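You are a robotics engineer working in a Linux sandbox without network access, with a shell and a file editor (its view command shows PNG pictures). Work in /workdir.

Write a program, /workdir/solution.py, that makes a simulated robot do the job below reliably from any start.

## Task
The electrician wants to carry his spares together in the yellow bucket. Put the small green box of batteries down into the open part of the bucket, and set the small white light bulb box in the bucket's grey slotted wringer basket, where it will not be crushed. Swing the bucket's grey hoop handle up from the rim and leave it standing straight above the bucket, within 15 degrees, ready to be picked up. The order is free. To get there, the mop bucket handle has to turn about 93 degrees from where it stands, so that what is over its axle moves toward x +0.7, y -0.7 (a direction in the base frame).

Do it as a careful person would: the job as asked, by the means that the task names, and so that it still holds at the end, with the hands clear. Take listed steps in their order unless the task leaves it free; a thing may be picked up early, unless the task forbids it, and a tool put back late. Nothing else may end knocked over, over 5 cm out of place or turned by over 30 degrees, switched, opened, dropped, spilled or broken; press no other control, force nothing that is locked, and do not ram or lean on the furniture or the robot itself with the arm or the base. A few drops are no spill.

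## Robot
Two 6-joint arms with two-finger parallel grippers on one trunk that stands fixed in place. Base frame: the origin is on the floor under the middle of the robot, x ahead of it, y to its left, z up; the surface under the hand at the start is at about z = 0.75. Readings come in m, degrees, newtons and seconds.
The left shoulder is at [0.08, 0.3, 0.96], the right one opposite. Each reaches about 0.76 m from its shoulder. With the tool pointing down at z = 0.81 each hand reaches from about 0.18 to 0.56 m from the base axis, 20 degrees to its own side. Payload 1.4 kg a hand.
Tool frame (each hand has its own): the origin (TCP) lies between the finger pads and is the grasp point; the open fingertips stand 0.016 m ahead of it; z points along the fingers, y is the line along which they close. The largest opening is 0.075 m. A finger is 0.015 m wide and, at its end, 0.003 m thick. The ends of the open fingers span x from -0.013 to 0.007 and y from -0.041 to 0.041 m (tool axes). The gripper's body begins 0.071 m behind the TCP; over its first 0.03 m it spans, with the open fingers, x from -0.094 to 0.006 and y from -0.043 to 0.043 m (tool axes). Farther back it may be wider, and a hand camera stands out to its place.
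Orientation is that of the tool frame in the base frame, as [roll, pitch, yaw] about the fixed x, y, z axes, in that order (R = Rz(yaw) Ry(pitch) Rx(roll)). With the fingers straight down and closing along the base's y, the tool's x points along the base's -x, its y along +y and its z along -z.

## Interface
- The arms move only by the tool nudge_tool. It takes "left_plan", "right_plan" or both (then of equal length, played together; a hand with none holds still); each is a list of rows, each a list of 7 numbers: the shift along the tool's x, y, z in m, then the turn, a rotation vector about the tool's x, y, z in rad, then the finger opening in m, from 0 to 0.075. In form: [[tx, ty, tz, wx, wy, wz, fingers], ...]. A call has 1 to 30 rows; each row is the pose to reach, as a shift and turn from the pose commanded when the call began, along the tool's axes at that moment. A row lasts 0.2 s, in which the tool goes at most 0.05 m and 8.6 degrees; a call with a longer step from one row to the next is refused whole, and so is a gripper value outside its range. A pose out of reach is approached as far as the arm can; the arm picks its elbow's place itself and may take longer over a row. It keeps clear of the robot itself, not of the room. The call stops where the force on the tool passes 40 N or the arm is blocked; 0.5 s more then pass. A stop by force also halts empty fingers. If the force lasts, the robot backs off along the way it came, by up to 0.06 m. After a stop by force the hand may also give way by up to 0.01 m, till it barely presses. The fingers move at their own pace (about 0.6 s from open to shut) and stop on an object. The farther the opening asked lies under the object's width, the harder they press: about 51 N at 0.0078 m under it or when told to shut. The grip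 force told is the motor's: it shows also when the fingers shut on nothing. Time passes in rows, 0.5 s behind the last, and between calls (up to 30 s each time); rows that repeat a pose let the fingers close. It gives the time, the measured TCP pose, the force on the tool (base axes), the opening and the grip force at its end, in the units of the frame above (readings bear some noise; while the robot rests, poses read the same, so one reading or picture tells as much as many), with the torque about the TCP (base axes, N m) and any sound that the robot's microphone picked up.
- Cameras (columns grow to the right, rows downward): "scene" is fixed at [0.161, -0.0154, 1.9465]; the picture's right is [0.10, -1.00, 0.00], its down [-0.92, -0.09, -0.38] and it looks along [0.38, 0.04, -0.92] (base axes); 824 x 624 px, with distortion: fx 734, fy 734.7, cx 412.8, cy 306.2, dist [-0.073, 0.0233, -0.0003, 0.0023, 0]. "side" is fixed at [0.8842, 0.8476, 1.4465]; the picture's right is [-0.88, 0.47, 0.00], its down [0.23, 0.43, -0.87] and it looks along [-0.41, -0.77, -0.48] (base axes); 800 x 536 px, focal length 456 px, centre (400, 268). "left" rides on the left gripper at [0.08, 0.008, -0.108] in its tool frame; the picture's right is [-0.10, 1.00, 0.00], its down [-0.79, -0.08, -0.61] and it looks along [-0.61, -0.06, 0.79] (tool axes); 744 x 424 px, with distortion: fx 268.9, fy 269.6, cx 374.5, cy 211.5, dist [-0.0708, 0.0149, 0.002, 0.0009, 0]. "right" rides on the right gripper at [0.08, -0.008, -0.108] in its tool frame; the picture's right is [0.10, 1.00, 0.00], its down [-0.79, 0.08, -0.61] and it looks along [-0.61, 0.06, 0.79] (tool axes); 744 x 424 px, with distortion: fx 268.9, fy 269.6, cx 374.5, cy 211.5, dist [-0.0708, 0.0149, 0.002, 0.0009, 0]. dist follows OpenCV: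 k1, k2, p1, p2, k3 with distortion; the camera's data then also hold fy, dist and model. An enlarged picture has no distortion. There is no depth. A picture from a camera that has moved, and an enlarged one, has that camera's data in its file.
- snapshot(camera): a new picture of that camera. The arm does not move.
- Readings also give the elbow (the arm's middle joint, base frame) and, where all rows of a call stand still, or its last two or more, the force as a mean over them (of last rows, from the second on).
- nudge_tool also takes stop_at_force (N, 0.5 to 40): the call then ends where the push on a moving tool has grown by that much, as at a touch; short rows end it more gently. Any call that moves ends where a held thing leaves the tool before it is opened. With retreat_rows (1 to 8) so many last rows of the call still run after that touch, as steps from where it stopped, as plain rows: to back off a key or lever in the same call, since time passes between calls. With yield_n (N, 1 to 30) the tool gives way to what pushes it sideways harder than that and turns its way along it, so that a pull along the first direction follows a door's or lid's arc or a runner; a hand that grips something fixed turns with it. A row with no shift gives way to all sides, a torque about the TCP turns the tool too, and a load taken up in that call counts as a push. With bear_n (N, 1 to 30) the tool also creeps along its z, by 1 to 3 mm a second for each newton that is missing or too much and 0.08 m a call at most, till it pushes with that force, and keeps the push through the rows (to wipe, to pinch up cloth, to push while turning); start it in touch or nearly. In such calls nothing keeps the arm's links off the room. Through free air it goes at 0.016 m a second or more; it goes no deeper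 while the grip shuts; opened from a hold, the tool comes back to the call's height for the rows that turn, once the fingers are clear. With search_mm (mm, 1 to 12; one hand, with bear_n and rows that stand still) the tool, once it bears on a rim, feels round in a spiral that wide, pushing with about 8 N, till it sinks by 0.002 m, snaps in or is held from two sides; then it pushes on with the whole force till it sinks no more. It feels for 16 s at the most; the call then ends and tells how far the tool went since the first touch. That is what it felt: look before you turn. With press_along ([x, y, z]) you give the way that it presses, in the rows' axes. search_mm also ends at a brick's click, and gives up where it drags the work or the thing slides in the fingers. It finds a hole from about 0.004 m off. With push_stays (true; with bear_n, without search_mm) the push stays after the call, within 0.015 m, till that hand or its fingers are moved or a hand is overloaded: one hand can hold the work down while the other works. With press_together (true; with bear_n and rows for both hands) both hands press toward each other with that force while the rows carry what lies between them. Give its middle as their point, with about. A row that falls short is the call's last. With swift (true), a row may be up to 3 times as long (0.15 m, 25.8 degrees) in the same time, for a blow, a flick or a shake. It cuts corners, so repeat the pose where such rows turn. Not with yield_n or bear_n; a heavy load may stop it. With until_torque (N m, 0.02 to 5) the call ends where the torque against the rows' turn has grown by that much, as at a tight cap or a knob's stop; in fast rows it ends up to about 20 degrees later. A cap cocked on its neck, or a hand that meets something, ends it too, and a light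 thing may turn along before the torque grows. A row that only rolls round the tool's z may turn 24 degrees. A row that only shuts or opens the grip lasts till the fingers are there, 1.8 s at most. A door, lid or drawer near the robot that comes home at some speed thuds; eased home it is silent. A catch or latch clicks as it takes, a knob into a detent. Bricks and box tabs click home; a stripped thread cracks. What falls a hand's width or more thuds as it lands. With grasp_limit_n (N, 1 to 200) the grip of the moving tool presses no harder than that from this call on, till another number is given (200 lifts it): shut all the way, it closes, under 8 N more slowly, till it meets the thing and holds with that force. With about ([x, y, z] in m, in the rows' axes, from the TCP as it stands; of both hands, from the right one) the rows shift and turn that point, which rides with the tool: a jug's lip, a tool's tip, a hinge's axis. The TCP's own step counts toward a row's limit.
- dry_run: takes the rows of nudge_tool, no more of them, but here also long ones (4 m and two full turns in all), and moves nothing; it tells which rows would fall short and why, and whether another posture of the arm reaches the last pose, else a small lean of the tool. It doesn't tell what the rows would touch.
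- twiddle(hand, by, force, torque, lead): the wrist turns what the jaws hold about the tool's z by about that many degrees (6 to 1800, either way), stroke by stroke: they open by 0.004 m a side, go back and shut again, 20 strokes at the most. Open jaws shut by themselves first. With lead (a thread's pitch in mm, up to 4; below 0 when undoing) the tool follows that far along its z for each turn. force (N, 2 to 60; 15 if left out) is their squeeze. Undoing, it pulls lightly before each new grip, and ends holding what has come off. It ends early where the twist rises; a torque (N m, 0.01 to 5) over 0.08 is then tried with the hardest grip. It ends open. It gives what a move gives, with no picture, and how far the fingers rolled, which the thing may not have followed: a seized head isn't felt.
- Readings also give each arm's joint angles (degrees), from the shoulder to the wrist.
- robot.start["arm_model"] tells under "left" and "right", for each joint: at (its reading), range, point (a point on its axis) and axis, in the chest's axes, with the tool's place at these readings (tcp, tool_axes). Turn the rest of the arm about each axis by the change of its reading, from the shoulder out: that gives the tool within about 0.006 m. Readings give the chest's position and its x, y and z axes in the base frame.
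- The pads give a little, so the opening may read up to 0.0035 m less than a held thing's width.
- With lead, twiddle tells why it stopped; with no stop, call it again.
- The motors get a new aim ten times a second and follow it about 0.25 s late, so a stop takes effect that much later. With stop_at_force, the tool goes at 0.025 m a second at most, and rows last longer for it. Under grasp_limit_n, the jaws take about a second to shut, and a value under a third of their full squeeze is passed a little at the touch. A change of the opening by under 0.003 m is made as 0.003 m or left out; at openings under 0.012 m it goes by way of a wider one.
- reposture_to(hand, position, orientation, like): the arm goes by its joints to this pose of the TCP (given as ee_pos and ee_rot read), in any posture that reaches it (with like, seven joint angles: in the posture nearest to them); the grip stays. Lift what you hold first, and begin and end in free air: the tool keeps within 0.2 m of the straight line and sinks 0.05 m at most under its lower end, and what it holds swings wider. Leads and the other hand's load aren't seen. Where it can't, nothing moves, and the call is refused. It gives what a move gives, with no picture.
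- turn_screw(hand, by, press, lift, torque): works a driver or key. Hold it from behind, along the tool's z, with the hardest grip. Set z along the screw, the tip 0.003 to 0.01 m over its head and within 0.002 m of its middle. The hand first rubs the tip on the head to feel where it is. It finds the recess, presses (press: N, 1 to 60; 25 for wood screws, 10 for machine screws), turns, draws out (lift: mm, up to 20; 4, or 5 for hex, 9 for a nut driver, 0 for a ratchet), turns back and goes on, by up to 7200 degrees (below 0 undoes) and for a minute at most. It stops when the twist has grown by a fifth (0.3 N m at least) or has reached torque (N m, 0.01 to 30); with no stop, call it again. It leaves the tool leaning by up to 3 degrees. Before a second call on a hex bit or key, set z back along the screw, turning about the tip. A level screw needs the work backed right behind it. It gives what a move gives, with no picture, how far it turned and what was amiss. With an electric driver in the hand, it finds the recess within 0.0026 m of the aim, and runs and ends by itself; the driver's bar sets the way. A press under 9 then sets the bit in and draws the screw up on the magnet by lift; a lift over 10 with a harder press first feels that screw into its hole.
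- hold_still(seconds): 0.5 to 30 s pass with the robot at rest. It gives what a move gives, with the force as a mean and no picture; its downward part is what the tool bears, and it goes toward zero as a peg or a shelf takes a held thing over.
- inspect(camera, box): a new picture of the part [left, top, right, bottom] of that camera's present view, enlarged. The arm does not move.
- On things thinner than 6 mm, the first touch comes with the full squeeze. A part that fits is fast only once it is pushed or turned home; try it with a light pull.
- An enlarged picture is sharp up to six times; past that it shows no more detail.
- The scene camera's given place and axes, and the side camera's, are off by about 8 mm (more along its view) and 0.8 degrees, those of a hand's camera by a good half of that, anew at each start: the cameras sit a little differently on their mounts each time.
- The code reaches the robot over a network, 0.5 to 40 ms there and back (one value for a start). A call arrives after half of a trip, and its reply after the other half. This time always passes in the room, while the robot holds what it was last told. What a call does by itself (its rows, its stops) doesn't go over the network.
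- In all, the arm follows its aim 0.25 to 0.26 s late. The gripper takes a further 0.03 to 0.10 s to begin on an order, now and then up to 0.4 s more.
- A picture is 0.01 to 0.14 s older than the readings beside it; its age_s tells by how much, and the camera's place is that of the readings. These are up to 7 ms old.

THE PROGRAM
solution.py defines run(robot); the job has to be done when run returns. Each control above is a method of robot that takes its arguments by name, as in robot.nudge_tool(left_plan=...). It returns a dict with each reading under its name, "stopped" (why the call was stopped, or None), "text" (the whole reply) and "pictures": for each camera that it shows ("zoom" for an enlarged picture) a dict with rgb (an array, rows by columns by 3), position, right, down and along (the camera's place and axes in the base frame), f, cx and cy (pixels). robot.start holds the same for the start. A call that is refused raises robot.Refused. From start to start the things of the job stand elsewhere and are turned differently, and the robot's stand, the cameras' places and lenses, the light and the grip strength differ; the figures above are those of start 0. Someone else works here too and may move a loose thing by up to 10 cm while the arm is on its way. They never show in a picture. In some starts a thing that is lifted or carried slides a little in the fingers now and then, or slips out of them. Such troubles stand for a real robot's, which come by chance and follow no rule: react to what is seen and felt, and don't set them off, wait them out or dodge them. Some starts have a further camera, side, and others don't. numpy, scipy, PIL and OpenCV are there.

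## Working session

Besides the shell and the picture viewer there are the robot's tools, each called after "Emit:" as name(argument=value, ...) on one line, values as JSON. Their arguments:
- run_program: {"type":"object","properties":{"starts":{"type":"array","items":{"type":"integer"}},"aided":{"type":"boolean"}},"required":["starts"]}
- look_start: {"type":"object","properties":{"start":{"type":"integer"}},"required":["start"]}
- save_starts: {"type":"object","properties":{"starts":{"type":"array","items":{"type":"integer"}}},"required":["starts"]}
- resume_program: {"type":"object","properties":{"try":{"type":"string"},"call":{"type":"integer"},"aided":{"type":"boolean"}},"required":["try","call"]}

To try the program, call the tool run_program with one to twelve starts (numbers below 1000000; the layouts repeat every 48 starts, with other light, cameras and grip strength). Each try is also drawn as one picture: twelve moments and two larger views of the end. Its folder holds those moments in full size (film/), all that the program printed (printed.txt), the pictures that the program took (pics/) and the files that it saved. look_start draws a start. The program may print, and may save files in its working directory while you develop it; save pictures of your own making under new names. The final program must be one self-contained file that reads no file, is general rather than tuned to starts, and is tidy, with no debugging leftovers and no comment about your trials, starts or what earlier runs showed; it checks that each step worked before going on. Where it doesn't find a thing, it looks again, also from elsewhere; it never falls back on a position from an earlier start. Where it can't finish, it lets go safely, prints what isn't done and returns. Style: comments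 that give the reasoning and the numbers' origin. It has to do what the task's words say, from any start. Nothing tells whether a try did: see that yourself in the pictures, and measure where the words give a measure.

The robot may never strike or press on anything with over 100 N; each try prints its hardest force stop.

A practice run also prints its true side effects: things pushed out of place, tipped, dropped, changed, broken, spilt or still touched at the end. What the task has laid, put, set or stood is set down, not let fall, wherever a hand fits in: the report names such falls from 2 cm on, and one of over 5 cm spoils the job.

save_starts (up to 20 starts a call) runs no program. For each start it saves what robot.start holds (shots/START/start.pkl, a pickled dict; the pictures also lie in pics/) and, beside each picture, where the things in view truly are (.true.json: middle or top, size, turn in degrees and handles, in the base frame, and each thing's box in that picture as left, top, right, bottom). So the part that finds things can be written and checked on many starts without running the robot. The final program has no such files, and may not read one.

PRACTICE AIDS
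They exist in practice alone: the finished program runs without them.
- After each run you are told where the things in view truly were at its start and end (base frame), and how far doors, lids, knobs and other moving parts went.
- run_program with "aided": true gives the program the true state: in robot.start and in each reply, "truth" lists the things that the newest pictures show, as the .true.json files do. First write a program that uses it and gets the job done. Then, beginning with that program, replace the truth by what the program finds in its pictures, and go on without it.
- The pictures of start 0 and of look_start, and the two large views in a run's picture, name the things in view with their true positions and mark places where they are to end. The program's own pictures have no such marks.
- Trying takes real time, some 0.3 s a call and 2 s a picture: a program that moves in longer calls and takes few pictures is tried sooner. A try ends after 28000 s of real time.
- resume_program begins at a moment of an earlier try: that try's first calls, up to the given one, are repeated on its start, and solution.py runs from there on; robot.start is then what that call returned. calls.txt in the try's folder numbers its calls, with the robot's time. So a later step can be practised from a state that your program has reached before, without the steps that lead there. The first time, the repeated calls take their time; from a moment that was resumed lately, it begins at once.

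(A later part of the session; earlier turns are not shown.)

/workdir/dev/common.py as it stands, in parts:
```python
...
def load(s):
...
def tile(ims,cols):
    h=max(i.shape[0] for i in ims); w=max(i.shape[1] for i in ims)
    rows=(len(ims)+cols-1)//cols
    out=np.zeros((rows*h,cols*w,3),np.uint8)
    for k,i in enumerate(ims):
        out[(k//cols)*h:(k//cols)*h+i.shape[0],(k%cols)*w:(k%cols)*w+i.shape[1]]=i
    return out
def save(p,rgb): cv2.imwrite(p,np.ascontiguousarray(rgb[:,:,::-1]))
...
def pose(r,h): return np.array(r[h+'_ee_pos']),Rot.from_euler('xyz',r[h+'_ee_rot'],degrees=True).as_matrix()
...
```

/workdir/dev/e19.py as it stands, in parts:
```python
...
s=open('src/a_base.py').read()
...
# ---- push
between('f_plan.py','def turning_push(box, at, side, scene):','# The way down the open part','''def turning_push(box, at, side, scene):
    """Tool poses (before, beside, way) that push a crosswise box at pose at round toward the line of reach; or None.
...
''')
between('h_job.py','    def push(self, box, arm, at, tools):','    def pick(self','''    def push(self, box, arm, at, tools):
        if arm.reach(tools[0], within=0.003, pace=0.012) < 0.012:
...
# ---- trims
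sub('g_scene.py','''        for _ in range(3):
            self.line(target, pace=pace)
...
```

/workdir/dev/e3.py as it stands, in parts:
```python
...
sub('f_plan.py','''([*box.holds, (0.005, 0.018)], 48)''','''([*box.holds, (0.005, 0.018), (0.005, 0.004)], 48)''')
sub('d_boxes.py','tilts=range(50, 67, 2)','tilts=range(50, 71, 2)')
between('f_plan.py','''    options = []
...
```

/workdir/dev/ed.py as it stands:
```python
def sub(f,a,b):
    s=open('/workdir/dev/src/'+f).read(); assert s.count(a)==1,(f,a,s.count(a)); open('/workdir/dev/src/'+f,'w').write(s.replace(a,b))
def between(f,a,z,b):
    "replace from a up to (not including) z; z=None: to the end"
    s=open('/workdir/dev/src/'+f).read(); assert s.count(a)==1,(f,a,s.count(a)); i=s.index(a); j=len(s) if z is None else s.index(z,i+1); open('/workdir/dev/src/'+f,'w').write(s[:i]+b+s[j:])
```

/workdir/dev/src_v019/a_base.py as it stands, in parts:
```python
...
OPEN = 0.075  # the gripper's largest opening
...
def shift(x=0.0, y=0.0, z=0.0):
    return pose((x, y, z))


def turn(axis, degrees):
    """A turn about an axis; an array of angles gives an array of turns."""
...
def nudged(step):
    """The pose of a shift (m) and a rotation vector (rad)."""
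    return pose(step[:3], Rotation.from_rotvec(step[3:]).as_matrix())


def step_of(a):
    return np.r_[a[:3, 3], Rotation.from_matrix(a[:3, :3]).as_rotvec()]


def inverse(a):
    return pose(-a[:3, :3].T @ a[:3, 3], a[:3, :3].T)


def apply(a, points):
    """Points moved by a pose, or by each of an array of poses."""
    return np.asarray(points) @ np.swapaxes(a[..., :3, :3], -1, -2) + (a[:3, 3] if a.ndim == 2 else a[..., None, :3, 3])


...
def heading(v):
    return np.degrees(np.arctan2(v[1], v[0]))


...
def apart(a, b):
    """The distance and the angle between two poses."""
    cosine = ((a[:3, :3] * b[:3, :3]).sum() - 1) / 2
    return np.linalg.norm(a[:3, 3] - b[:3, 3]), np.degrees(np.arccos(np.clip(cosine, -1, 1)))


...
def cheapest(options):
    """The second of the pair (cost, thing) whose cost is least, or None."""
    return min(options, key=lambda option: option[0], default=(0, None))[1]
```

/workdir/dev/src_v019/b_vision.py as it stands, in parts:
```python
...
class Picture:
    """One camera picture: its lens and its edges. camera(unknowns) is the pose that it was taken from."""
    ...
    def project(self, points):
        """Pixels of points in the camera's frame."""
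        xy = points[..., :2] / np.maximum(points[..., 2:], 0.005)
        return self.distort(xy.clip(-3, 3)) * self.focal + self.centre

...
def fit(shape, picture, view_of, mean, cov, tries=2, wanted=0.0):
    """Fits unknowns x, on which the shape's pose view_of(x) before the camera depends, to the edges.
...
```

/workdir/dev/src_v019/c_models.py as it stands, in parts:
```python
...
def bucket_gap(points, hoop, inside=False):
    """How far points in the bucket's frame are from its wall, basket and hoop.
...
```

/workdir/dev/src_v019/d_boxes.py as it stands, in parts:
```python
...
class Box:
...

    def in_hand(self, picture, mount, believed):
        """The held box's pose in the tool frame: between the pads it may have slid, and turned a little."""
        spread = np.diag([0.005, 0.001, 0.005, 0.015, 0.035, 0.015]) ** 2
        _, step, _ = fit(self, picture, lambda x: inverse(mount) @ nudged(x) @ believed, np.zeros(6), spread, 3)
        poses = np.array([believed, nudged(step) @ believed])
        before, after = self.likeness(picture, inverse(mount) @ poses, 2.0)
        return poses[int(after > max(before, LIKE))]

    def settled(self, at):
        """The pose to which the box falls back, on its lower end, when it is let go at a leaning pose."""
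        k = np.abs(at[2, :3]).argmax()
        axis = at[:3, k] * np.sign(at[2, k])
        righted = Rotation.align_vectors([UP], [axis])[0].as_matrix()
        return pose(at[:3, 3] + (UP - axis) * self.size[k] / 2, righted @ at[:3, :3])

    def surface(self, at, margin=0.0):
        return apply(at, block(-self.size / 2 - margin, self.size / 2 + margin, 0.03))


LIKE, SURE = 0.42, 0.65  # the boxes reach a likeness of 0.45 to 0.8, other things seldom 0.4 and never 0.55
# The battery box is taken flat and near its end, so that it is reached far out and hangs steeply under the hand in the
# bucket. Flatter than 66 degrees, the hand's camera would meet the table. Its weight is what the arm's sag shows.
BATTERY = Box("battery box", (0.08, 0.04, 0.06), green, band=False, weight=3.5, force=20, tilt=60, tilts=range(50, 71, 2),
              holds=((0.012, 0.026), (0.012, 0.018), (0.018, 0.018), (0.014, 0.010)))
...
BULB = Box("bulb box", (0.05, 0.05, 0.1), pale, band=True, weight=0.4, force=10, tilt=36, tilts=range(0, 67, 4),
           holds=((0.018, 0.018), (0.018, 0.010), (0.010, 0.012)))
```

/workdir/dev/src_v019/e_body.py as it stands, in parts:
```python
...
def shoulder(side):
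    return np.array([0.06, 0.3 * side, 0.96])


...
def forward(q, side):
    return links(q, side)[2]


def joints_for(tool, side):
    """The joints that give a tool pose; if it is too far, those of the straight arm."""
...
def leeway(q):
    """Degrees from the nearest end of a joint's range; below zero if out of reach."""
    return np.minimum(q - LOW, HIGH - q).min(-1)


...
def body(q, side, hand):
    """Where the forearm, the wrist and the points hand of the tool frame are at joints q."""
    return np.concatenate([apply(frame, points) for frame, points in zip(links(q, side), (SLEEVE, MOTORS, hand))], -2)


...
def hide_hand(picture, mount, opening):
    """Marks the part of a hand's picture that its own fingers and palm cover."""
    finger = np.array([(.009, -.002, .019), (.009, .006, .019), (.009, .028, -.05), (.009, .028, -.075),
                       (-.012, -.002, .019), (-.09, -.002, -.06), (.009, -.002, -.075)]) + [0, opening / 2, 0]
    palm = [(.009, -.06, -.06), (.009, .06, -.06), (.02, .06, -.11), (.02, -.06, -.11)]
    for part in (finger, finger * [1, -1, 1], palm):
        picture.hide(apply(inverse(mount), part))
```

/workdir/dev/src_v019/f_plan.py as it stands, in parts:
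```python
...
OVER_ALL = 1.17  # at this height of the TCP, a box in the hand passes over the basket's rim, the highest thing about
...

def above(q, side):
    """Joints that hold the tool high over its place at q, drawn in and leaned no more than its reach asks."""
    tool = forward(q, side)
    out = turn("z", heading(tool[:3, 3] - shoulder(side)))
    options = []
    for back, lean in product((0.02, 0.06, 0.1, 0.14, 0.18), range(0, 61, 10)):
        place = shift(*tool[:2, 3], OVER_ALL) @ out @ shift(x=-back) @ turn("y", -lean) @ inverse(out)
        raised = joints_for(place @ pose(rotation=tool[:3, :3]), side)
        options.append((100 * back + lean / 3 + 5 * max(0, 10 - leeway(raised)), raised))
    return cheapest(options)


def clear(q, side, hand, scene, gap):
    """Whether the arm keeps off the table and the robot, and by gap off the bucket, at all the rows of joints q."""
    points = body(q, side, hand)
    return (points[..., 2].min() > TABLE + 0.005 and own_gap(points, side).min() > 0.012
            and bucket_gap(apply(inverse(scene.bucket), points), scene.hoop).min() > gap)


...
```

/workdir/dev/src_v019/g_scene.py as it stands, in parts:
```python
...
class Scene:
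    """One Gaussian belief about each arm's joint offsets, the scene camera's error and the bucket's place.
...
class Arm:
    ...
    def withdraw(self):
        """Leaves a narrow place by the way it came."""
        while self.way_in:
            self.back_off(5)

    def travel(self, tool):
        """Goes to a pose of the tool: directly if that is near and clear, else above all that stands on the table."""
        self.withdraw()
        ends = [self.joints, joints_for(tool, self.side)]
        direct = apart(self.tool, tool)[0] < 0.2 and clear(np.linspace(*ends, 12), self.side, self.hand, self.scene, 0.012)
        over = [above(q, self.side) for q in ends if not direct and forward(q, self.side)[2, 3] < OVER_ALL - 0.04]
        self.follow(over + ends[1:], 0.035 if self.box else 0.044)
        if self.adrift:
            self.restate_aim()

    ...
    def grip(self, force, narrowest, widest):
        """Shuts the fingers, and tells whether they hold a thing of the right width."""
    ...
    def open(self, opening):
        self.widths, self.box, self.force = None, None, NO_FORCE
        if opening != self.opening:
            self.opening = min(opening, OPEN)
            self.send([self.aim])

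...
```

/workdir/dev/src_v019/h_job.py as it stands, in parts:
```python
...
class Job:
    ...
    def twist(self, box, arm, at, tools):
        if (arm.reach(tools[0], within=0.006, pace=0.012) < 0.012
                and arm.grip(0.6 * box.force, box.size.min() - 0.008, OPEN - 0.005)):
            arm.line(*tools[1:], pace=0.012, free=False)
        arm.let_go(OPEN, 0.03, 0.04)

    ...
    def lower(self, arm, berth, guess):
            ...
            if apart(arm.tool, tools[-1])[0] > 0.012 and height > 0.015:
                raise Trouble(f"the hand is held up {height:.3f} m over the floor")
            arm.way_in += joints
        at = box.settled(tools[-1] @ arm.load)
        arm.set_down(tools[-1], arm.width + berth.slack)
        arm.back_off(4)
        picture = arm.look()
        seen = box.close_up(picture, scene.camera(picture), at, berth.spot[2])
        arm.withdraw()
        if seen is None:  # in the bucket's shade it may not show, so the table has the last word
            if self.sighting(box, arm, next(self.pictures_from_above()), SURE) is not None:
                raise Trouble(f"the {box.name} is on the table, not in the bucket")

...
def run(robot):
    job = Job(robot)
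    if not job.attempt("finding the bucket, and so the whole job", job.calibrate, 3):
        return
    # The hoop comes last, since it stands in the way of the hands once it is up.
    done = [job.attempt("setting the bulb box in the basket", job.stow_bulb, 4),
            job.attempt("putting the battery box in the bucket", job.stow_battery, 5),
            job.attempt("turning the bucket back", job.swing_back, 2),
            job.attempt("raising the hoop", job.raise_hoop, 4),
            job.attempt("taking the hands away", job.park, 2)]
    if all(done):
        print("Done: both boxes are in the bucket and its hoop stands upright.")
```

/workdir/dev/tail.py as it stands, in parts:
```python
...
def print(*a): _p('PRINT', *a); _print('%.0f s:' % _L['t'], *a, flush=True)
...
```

View /tmp/a.png

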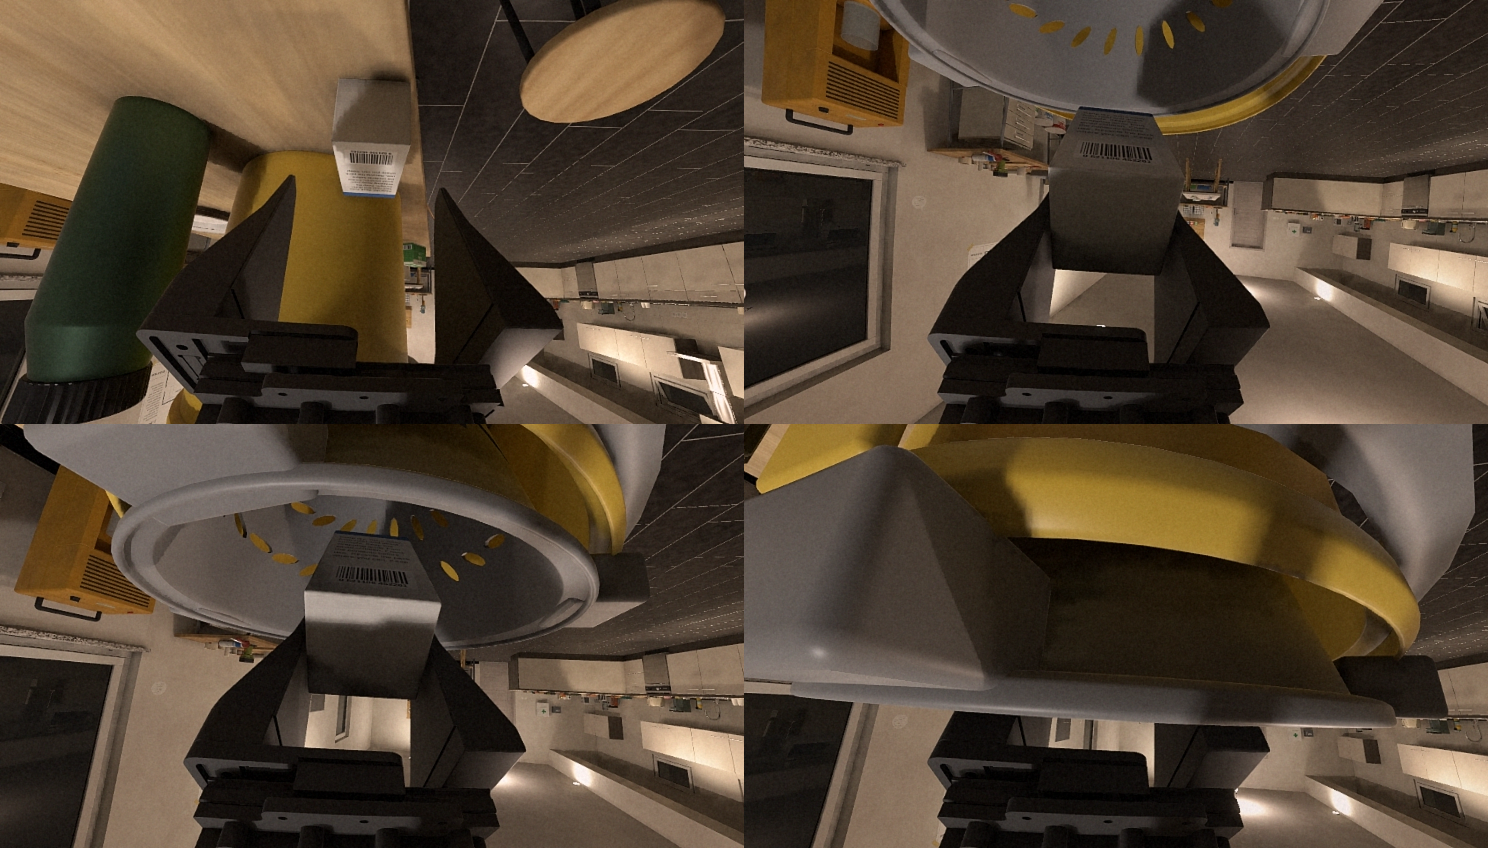

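```bash
cd /workdir/dev; cat > /tmp/e1.py <<'EOF'
import sys; sys.path.insert(0,'/workdir/dev')
from ed import *
between('f_plan.py','def above(q, side):','def clear(','''def above(q, side, hand, scene, loaded):
    """Joints that hold the tool high over its place at q, drawn in and leaned no more than need be.

    The way between has to pass the bucket's overhanging lip. A loaded hand rather leans than draws in,
    so as not to carry its box out over the table's edge.
    """
    tool, into = forward(q, side), inverse(scene.bucket)
    out = turn("z", heading(tool[:3, 3] - shoulder(side)))
    options = []
    for back, lean in product((0.0, 0.02, 0.06, 0.1, 0.14, 0.18)[not loaded:], range(0, 61, 10)):
        place = shift(*tool[:2, 3], OVER_ALL) @ out @ shift(x=-back) @ turn("y", -lean) @ inverse(out)
        raised = joints_for(place @ pose(rotation=tool[:3, :3]), side)
        gaps = bucket_gap(apply(into, body(np.linspace(q, raised, 16), side, hand)), scene.hoop).min(1)
        options.append(((500 if loaded else 100) * back + lean / 3 + 5 * max(0, 10 - leeway(raised))
                        + 3000 * (0.02 - gaps).clip(0).sum(), raised))
    return cheapest(options)


''')
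sub('g_scene.py','''        over = [above(q, self.side) for q in ends if not direct and forward(q, self.side)[2, 3] < OVER_ALL - 0.04]
''','''        over = [above(q, self.side, self.hand, self.scene, bool(self.box))
                for q in ends if not direct and forward(q, self.side)[2, 3] < OVER_ALL - 0.04]
''')
between('d_boxes.py','    def in_hand(','    def settled(','''    def in_hand(self, picture, mount, believed):
        """The held box's pose in the tool frame: it may have slid between the pads, and turned about them."""
        spread = np.diag([0.005, 0.001, 0.005, 0.015, 0.035, 0.015]) ** 2

        def likeness(poses, blur=2.0):
            return self.likeness(picture, inverse(mount) @ np.array(poses), blur)

        def fitted(at):
            return nudged(fit(self, picture, lambda x: inverse(mount) @ nudged(x) @ at, np.zeros(6), spread, 3)[1]) @ at

        poses = [believed, fitted(believed)]
        if likeness(poses).max() < LIKE:
            slides = np.arange(-0.016, 0.017, 0.004)
            grid = [shift(x, 0, z) @ turn("y", angle) @ believed for x, z, angle in product(slides, slides, range(-60, 61, 4))]
            poses.append(fitted(grid[likeness(grid, 5.0).argmax()]))
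        # So close to the camera few of its edges show: the greater a change, the better it has to be borne out.
        shown = likeness(poses)
        return poses[(np.where(shown > LIKE, shown - [0, 0, 0.15][:len(poses)], 0).clip(0, None) - shown[0] * (np.arange(len(poses)) > 0)).argmax()]

''')
sub('d_boxes.py','weight=3.5, force=20','weight=3.5, force=35')
sub('h_job.py','arm.grip(0.6 * box.force, box.size.min() - 0.008, OPEN - 0.005)','arm.grip(min(box.force, 12), box.size.min() - 0.008, OPEN - 0.005)')
sub('h_job.py','''        arm.withdraw()
        if seen is None:''','''        arm.open(0.02)  # the way out is wider for narrow fingers
        arm.withdraw()
        if seen is None:''')
sub('h_job.py','job.stow_bulb, 4)','job.stow_bulb, 7)')
sub('h_job.py','job.stow_battery, 5)','job.stow_battery, 8)')
EOF
python /tmp/e1.py; cat common.py | head -40; python - <<'EOF'
import pickle
L=pickle.load(open('/workdir/runs/019_start103/log.pkl','rb'))
print([ (e['n'],e['name'],list(e['pics'])) for e in L[36:44]])
print(L[38]['pics'], L[38]['arms']['right'].keys())
EOF
sed -n 1,60p src/b_vision.py; ls ../runs/019_start103/pics/*.png | wc -l; cat ../runs/019_start103/pics/052_right.json | head -c 900
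```

```text
import pickle, json, numpy as np, cv2, glob, os
def load(s):
    st=pickle.load(open(f'/workdir/shots/{s}/start.pkl','rb'))
    tr={}
    for cam in ('side','left','right','scene'):
        p=f'/workdir/shots/{s}/pics/000_{cam}.true.json'
        if os.path.exists(p):
            for t in json.load(open(p))['things']:
                n=t['name']
                if 'top' in t and n=='mop bucket': n='goal'
                tr[n]=t
    return st,tr
def tile(ims,cols):
    h=max(i.shape[0] for i in ims); w=max(i.shape[1] for i in ims)
    rows=(len(ims)+cols-1)//cols
    out=np.zeros((rows*h,cols*w,3),np.uint8)
    for k,i in enumerate(ims):
        out[(k//cols)*h:(k//cols)*h+i.shape[0],(k%cols)*w:(k%cols)*w+i.shape[1]]=i
    return out
def save(p,rgb): cv2.imwrite(p,np.ascontiguousarray(rgb[:,:,::-1]))
def proj(c,P):
    P=np.asarray(P,float)-np.asarray(c['position'])
    z=P@np.asarray(c['along']); x=P@np.asarray(c['right'])/z; y=P@np.asarray(c['down'])/z
    if c.get('dist') is not None:
        k1,k2,p1,p2,k3=c['dist']; r=x*x+y*y; g=1+k1*r+k2*r*r+k3*r**3
        x,y=x*g+2*p1*x*y+p2*(r+2*x*x), y*g+p1*(r+2*y*y)+2*p2*x*y
    return np.stack([c['f']*x+c['cx'],c.get('fy',c['f'])*y+c['cy']],-1)
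def ray(c,uv):
    uv=np.asarray(uv,float)
    xd=(uv[...,0]-c['cx'])/c['f']; yd=(uv[...,1]-c['cy'])/c.get('fy',c['f']); x,y=xd,yd
    if c.get('dist') is not None:
        k1,k2,p1,p2,k3=c['dist']
        for _ in range(12):
            r=x*x+y*y; g=1+k1*r+k2*r*r+k3*r**3
            x,y=(xd-2*p1*x*y-p2*(r+2*x*x))/g,(yd-p1*(r+2*y*y)-2*p2*x*y)/g
    return x[...,None]*np.asarray(c['right'])+y[...,None]*np.asarray(c['down'])+np.asarray(c['along'])
def onz(c,uv,z):
    d=ray(c,uv); p=np.asarray(c['position']); return p+d*((z-p[2])/d[...,2])[...,None]
def ortho(c,o,ex,ey,hx,hy,res=0.001,grid=0.05):
    a=np.arange(-hx,hx,res); b=np.arange(hy,-hy,-res)
[(37, 'nudge_tool', []), (38, 'nudge_tool', []), (39, 'snapshot', ['right']), (40, 'nudge_tool', []), (41, 'nudge_tool', []), (42, 'snapshot', ['right']), (43, 'nudge_tool', []), (44, 'nudge_tool', [])]
{'right': {'position': array([ 0.4404, -0.1111,  1.1291]), 'right': array([-0.5061,  0.8595, -0.0715]), 'down': array([-0.0555,  0.0503,  0.9971]), 'along': array([0.8607, 0.5087, 0.0222]), 'f': 268.9, 'cx': 374.5, 'cy': 211.5, 'fy': 269.6, 'dist': array([-0.0708,  0.0149,  0.002 ,  0.0009,  0.    ]), 'model': 'radial', 'age_s': 0.107}} dict_keys(['read', 'aim', 'lead', 'width', 'mount', 'load', 'box'])

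# ---------------------------------------------------------------- pictures

def sample(image, uv):
    """The image's values at the points uv, interpolated."""
    flat = np.asarray(uv, np.float32).reshape(-1, 2)
    # cv2.remap takes maps of limited size only, so fold the list into rows.
    folded = np.resize(flat, (len(flat) // 1000 + 1, 1000, 2))
    out = cv2.remap(image, folded, None, cv2.INTER_LINEAR, borderMode=cv2.BORDER_REPLICATE)
    return out.reshape(-1, *image.shape[2:])[:len(flat)].reshape(*np.shape(uv)[:-1], *image.shape[2:])


def yellowness(colour):
    """About 0.3 on the bucket and under 0.15 on wood; a ratio, so that shade does not change it."""
    r, g, b = np.moveaxis(colour, -1, 0)
    return (np.minimum(r, g) - b - 0.5 * np.abs(g - 0.8 * r)) / (r + g + 10)


class Edges:
    """Edge points of a picture with their normals, searchable by place and direction."""
    BINS = 16

    def __init__(self, uv, normal, size):
        self.uv, self.normal, self.size, self.fields = uv, normal, size, None

    def distance(self, uv, normal):
        """Pixels from each of uv to the nearest edge that faces about the same way."""
        height, width = self.size
        if self.fields is None:
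            self.fields = np.empty((self.BINS, height, width), np.float32)
            for k in range(self.BINS):
                angle = 2 * np.pi * k / self.BINS
                col, row = self.uv[self.normal @ [np.cos(angle), np.sin(angle)] > 0.94].round().astype(int).T
                free = np.ones(self.size, np.uint8)
                free[row, col] = 0
                self.fields[k] = np.minimum(cv2.distanceTransform(free, cv2.DIST_L2, 3), 99)
        k = np.round(np.arctan2(normal[..., 1], normal[..., 0]) / (2 * np.pi) * self.BINS).astype(int) % self.BINS
        col, row = np.moveaxis(uv.round().astype(int), -1, 0)
        return self.fields[k, row.clip(0, height - 1), col.clip(0, width - 1)]

    def offset(self, uv, normal, reach):
        """Pixels along each normal to the nearest like edge; 99 where there is none within reach."""
        if not len(self.uv) or not len(uv):
            return np.full(len(uv), 99.0)
        weight = 2.2 * reach  # so that a normal which is 26 degrees off is out of reach
        tree = cKDTree(np.hstack([self.uv, weight * self.normal]), balanced_tree=False)
        far, k = tree.query(np.hstack([uv, weight * normal]))
        return np.where(far < reach, ((self.uv[k] - uv) * normal).sum(1), 99.0)


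def told_pose(data):
    axes = np.array([data["right"], data["down"], data["along"]], float).T
    return pose(data["position"], Rotation.from_matrix(axes).as_matrix())


class Picture:
    """One camera picture: its lens and its edges. camera(unknowns) is the pose that it was taken from."""

    def __init__(self, data, camera=None, fixed=False):
        self.camera, self.fixed = camera, fixed
56
{"position": [0.4404, -0.1111, 1.1291], "right": [-0.5061, 0.8595, -0.0715], "down": [-0.0555, 0.0503, 0.9971], "along": [0.8607, 0.5087, 0.0222], "f": 268.9, "cx": 374.5, "cy": 211.5, "fy": 269.6, "dist": [-0.0708, 0.0149, 0.002, 0.0009, 0], "model": "radial", "age_s": 0.107}
```

```bash
cd /workdir/dev; cat > /tmp/e2.py <<'EOF'
import sys; sys.path.insert(0,'/workdir/dev')
from ed import *
between('d_boxes.py','    def in_hand(','    def settled(','''    def in_hand(self, picture, mount, believed):
        """The held box's pose in the tool frame: it may have slid between the pads, and turned about them."""
        spread = np.diag([0.005, 0.001, 0.005, 0.015, 0.035, 0.015]) ** 2

        def likeness(poses, blur=2.0):
            return self.likeness(picture, inverse(mount) @ np.array(poses), blur)

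        def fitted(at):
            return nudged(fit(self, picture, lambda x: inverse(mount) @ nudged(x) @ at, np.zeros(6), spread, 3)[1]) @ at

        near = fitted(believed)
        before, after = likeness([believed, near])
        if max(before, after) > LIKE:
            return near if after > before else believed
        slides = np.arange(-0.016, 0.017, 0.004)
        grid = [shift(x, 0, z) @ turn("y", angle) @ believed for x, z, angle in product(slides, slides, range(-60, 61, 4))]
        far = fitted(grid[likeness(grid, 5.0).argmax()])
        # So close to the camera few of its edges show, so a great change has to fit far better.
        return far if likeness([far])[0] > max(LIKE, before + 0.2) else believed

''')
EOF
python /tmp/e2.py; cat > inh.py <<'EOF'
import sys,lib
from lib import *
from PIL import Image
def frames(run):
    L=pickle.load(open(run+'/log.pkl','rb')); fs=[f for f in sorted(glob.glob(run+'/pics/*.png')) if '/000_' not in f]; E=[e for e in L if e['pics']]
    assert len(fs)==len(E),(run,len(fs),len(E))
    for e,f in zip(E,fs):
        cam,d=list(e['pics'].items())[0]; yield e,cam,dict(d,rgb=np.array(Image.open(f).convert('RGB')))
if __name__=='__main__':
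  for run in sorted(sum((glob.glob('/workdir/runs/'+g) for g in sys.argv[1:]),[])):
    out=[]
    for e,cam,d in frames(run):
        a=(e['arms'] or {}).get(cam)
        if not a or not a['box']: continue
        b=BULB if a['box'].startswith('bulb') else BATTERY
        p=Picture(d); hide_hand(p,a['mount'],a['width']); t=time.time()
        r=b.in_hand(p,a['mount'],a['load']); l=b.likeness(p,inverse(a['mount'])@np.array([a['load'],r]),2.0); s=step_of(r@inverse(a['load']))
        out.append('%s %.2f>%.2f'%(a['box'][:2],*l)+(' [%.0f %.0f %.0fd]'%(s[0]*1e3,s[2]*1e3,np.degrees(s[4])) if abs(s[4])>.08 or abs(s[:3]).max()>.006 else ''))
    print(run[-8:],' | '.join(out),'%.1fs'%(time.time()-t),flush=True)
EOF
OMP_NUM_THREADS=1 timeout 500 python inh.py '019_*' '018_*'
```

```text
_start51 bu 0.43>0.54 | bu 0.63>0.64 | bu 0.57>0.58 | ba 0.43>0.43 | ba 0.40>0.40 | ba 0.44>0.44 0.3s
_start55 bu 0.37>0.63 | bu 0.43>0.67 | bu 0.66>0.66 | ba 0.41>0.41 | ba 0.34>0.34 | ba 0.35>0.59 0.3s
_start58 bu 0.41>0.68 | bu 0.65>0.65 | bu 0.72>0.73 | ba 0.42>0.42 | ba 0.36>0.36 | ba 0.37>0.37 0.4s
_start59 bu 0.32>0.63 [3 6 2d] | bu 0.64>0.64 | bu 0.71>0.71 0.7s
_start66 bu 0.42>0.56 | bu 0.55>0.58 | bu 0.61>0.61 | ba 0.43>0.43 | ba 0.37>0.37 | ba 0.38>0.38 | ba 0.43>0.43 | ba 0.39>0.39 | ba 0.38>0.38 0.6s
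_start70 bu 0.48>0.59 | bu 0.65>0.68 | bu 0.68>0.68 | ba 0.42>0.42 | ba 0.36>0.56 | ba 0.37>0.37 0.4s
_start74 bu 0.59>0.61 | bu 0.64>0.64 | bu 0.67>0.68 | ba 0.35>0.35 | ba 0.31>0.31 | ba 0.33>0.33 0.4s
_start76 bu 0.41>0.64 | bu 0.63>0.63 | bu 0.67>0.67 | ba 0.45>0.45 | ba 0.38>0.60 [-6 11 7d] | ba 0.44>0.44 0.2s
_start81 bu 0.33>0.54 | bu 0.50>0.56 | bu 0.27>0.27 | ba 0.33>0.33 | ba 0.29>0.56 [-9 10 4d] | ba 0.31>0.56 0.6s
_start82 bu 0.45>0.51 | bu 0.55>0.60 | bu 0.63>0.63 | ba 0.48>0.48 | ba 0.47>0.47 | ba 0.47>0.47 | ba 0.51>0.51 | ba 0.49>0.49 | ba 0.45>0.45 0.2s
_start86 bu 0.54>0.59 | bu 0.62>0.67 | bu 0.67>0.69 | ba 0.35>0.57 [3 1 17d] | ba 0.36>0.56 [3 0 17d] | ba 0.39>0.39 0.6s
_start89 bu 0.38>0.61 | bu 0.43>0.65 | bu 0.72>0.72 | ba 0.37>0.37 | ba 0.33>0.33 | ba 0.35>0.35 0.4s
start103 bu 0.19>0.19 | bu 0.15>0.15 | bu 0.19>0.19 | bu 0.19>0.49 [3 8 59d] | bu 0.10>0.10 | bu 0.17>0.17 | bu 0.15>0.15 | bu 0.06>0.06 | bu 0.07>0.07 | ba 0.39>0.39 | ba 0.37>0.37 | ba 0.41>0.41 0.4s
start106 bu 0.45>0.61 | bu 0.33>0.65 | bu 0.66>0.67 | ba 0.38>0.38 | ba 0.36>0.36 | ba 0.33>0.33 0.5s
start107 bu 0.48>0.56 | bu 0.62>0.63 | bu 0.66>0.66 0.8s
start116 bu 0.58>0.60 | bu 0.70>0.71 | bu 0.67>0.69 | ba 0.30>0.57 | ba 0.27>0.47 [4 -8 8d] | ba 0.28>0.55 0.4s
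start124 bu 0.34>0.69 [9 9 1d] | bu 0.68>0.68 | bu 0.72>0.73 1.5s
start132 bu 0.58>0.64 | bu 0.34>0.67 | bu 0.68>0.69 | ba 0.51>0.51 | ba 0.51>0.51 | ba 0.51>0.51 0.3s
```

```bash
cd /workdir/dev; cat > inh2.py <<'EOF'
import sys
from inh import *
def draw(im,p,b,view,col):
    c=np.array(list(product((-1,1),repeat=3)))*b.size/2
    for i in range(8):
        for j in range(i):
            if (c[i]!=c[j]).sum()==1:
                uv=p.project(apply(view,np.linspace(c[i],c[j],8))); cv2.polylines(im,[((uv-[250,20])*1.5).round().astype(np.int32)],False,col,1,cv2.LINE_AA)
ims=[]
for run,ks in (('018_start55',[5]),('018_start76',[4]),('018_start81',[4,5]),('018_start86',[3,4]),('019_start116',[3,4]),('019_start103',[0,1,2,3])):
    F=[(e,cam,d) for e,cam,d in frames('/workdir/runs/'+run) if (e['arms'] or {}).get(cam) and e['arms'][cam]['box']]
    for k in ks:
        e,cam,d=F[k]; a=e['arms'][cam]; b=BULB if a['box'].startswith('bulb') else BATTERY
        p=Picture(d); hide_hand(p,a['mount'],a['width']); r=b.in_hand(p,a['mount'],a['load'])
        im=cv2.resize(gam(d['rgb'].astype(float),.6)[20:320,250:500],None,fx=1.5,fy=1.5,interpolation=cv2.INTER_CUBIC).copy()
        draw(im,p,b,inverse(a['mount'])@a['load'],(255,0,0)); draw(im,p,b,inverse(a['mount'])@r,(0,255,255)); ims.append(im)
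        t=[x for x in e['reply'].get('truth',[]) if x['name']==b.name]
        side=1 if cam=='left' else -1; T=forward(a['read']+e['mean'][Scene.PARTS[cam]],side)
        tl=lambda L:np.degrees(np.arccos((T@L)[2,2]))
        if t: print(run,k,'true',(apply(inverse(T),t[0]['centre'])*1e3).round(),t[0]['tilt'],'believed',(a['load'][:3,3]*1e3).round(),round(tl(a['load'])),'new',(r[:3,3]*1e3).round(),round(tl(r)))
save('/tmp/a.png',tile(ims,4))
EOF
OMP_NUM_THREADS=1 python inh2.py
```

```text
018_start55 5 true [-5.  3. 25.] 55 believed [-3.  0. 31.] 54 new [-2. -0. 25.] 56
018_start76 4 true [-15.   7.  23.] 44 believed [-16.   0.  27.] 44 new [-18.   1.  39.] 50
018_start81 4 true [-23.  -4.  22.] 43 believed [-23.   0.  21.] 43 new [-30.  -0.  33.] 46
018_start81 5 true [-23.  -5.  22.] 47 believed [-23.   0.  21.] 47 new [-24.  -0.  22.] 50
018_start86 3 true [-6.  2. 21.] 49 believed [-28.   0.  21.] 38 new [-17.  -0.  29.] 50
018_start86 4 true [-6.  3. 23.] 58 believed [-28.   0.  21.] 44 new [-17.  -0.  29.] 59
019_start116 3 true [-18.   3.  23.] 61 believed [-16.   0.  23.] 60 new [-18.   0.  18.] 60
019_start116 4 true [-19.   2.  23.] 67 believed [-16.   0.  23.] 67 new [-9.  0. 17.] 67
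019_start103 0 true [ 5.  4. 29.] 122 believed [-17.   0.  23.] 73 new [-17.   0.  23.] 73
019_start103 1 true [ 5. -3. 30.] 134 believed [-17.   0.  23.] 85 new [-17.   0.  23.] 85
019_start103 2 true [18. -4. 32.] 132 believed [-17.   0.  23.] 71 new [-17.   0.  23.] 71
019_start103 3 true [19. -1. 32.] 144 believed [-17.   0.  23.] 83 new [14.  1. 35.] 142
```

View /tmp/a.png

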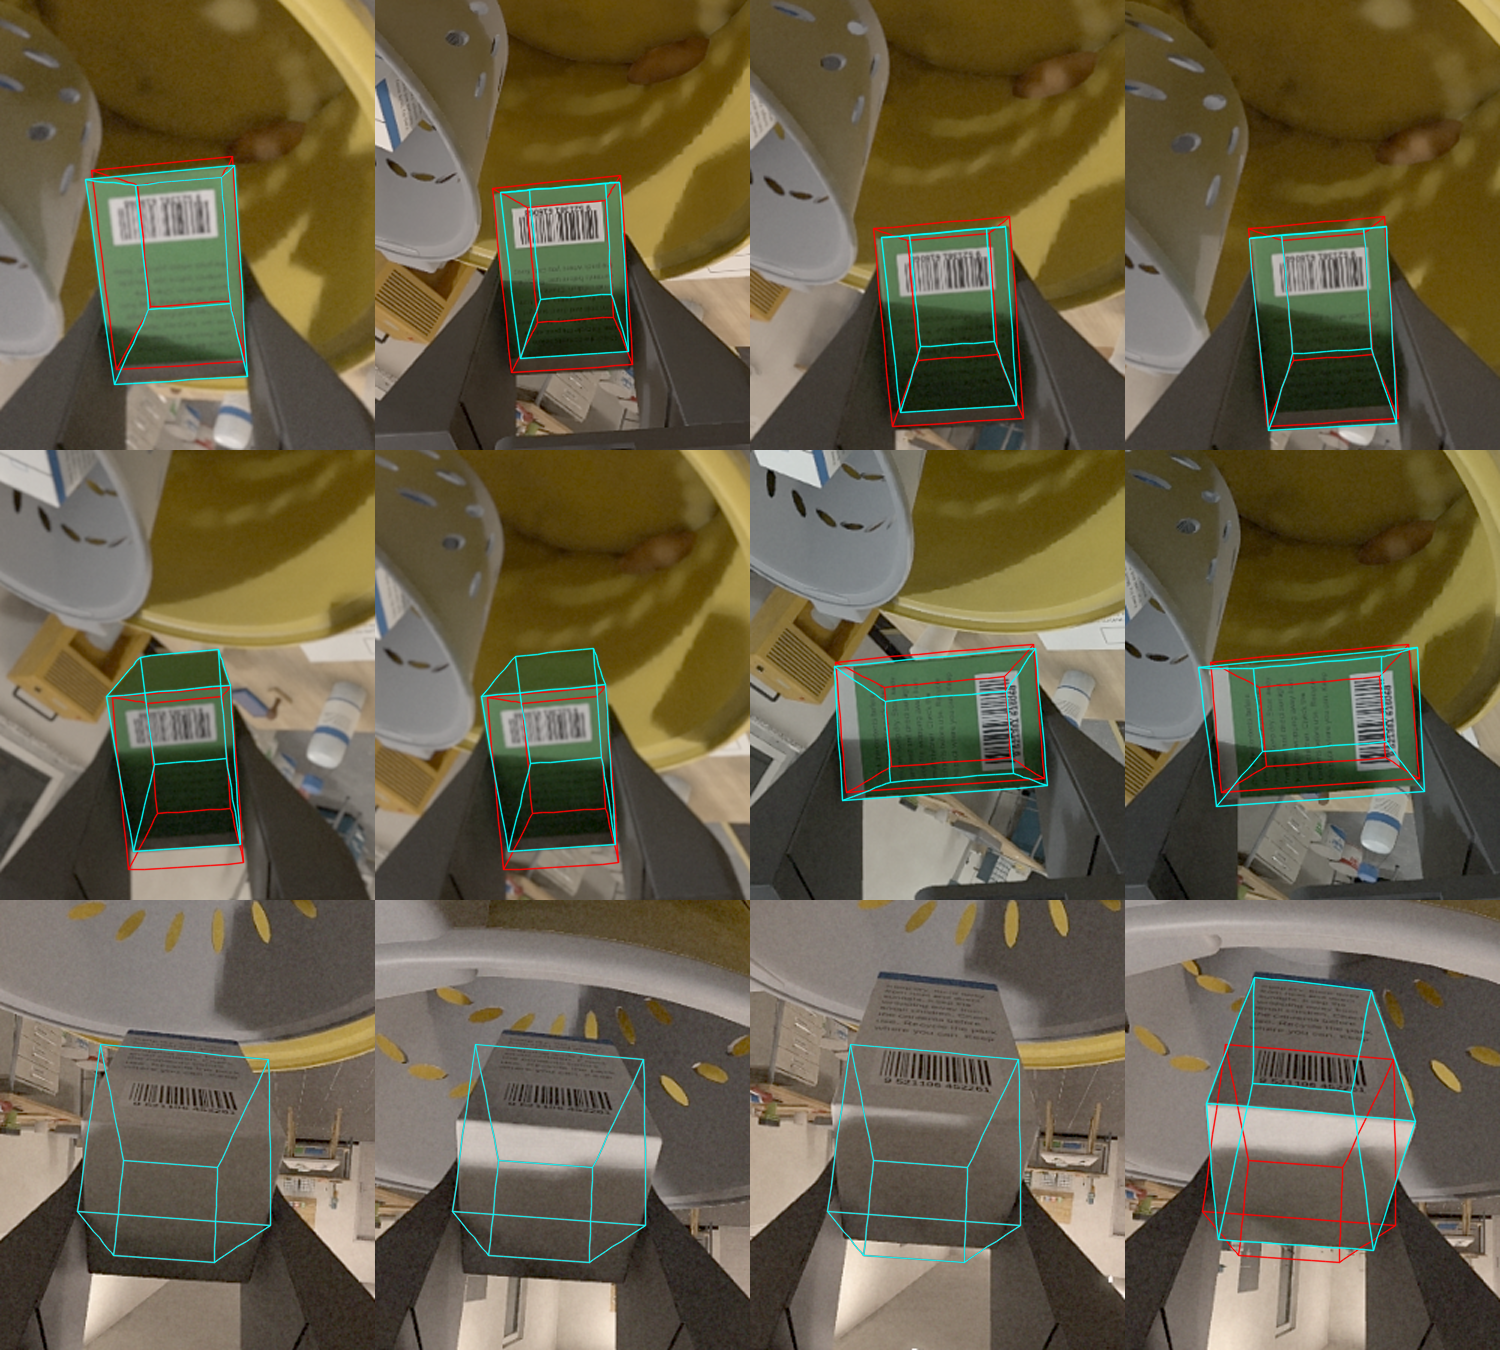

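```bash
cd /workdir/dev; cat > /tmp/e2.py <<'EOF'
import sys; sys.path.insert(0,'/workdir/dev')
from ed import *
between('d_boxes.py','        slides = np.arange(-0.016','    def settled(','''        slides = np.arange(-0.012, 0.013, 0.004)
        grid = [shift(x, 0, z) @ turn("y", angle) @ believed for x, z, angle in product(slides, slides, range(-75, 76, 3))]
        poses = [fitted(grid[k]) for k in likeness(grid, 5.0).argsort()[-3:]]
        far = poses[likeness(poses).argmax()]
        # So close to the camera few of its edges show: only a plain turn that fits far better is believed.
        return far if apart(far, believed)[1] > 12 and likeness([far])[0] > max(0.3, before + 0.15) else believed

''')
EOF
python /tmp/e2.py; OMP_NUM_THREADS=1 timeout 500 python inh.py '019_*' '018_*' | grep "\["
```

```text
_start59 bu 0.32>0.63 [3 6 2d] | bu 0.64>0.64 | bu 0.71>0.71 0.7s
_start81 bu 0.33>0.54 | bu 0.50>0.56 | bu 0.27>0.27 | ba 0.33>0.52 [-4 1 -23d] | ba 0.29>0.29 | ba 0.31>0.47 [-8 4 -15d] 0.4s
_start86 bu 0.54>0.59 | bu 0.62>0.67 | bu 0.67>0.69 | ba 0.35>0.57 [3 1 17d] | ba 0.36>0.56 [3 1 17d] | ba 0.39>0.56 [3 1 17d] 1.3s
start103 bu 0.19>0.19 | bu 0.15>0.39 [7 -7 -44d] | bu 0.19>0.46 [2 9 62d] | bu 0.19>0.49 [3 8 59d] | bu 0.10>0.10 | bu 0.17>0.56 [10 12 78d] | bu 0.15>0.43 [13 7 69d] | bu 0.06>0.06 | bu 0.07>0.07 | ba 0.39>0.39 | ba 0.37>0.37 | ba 0.41>0.41 0.6s
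start124 bu 0.34>0.69 [9 9 1d] | bu 0.68>0.68 | bu 0.72>0.73 1.3s
```

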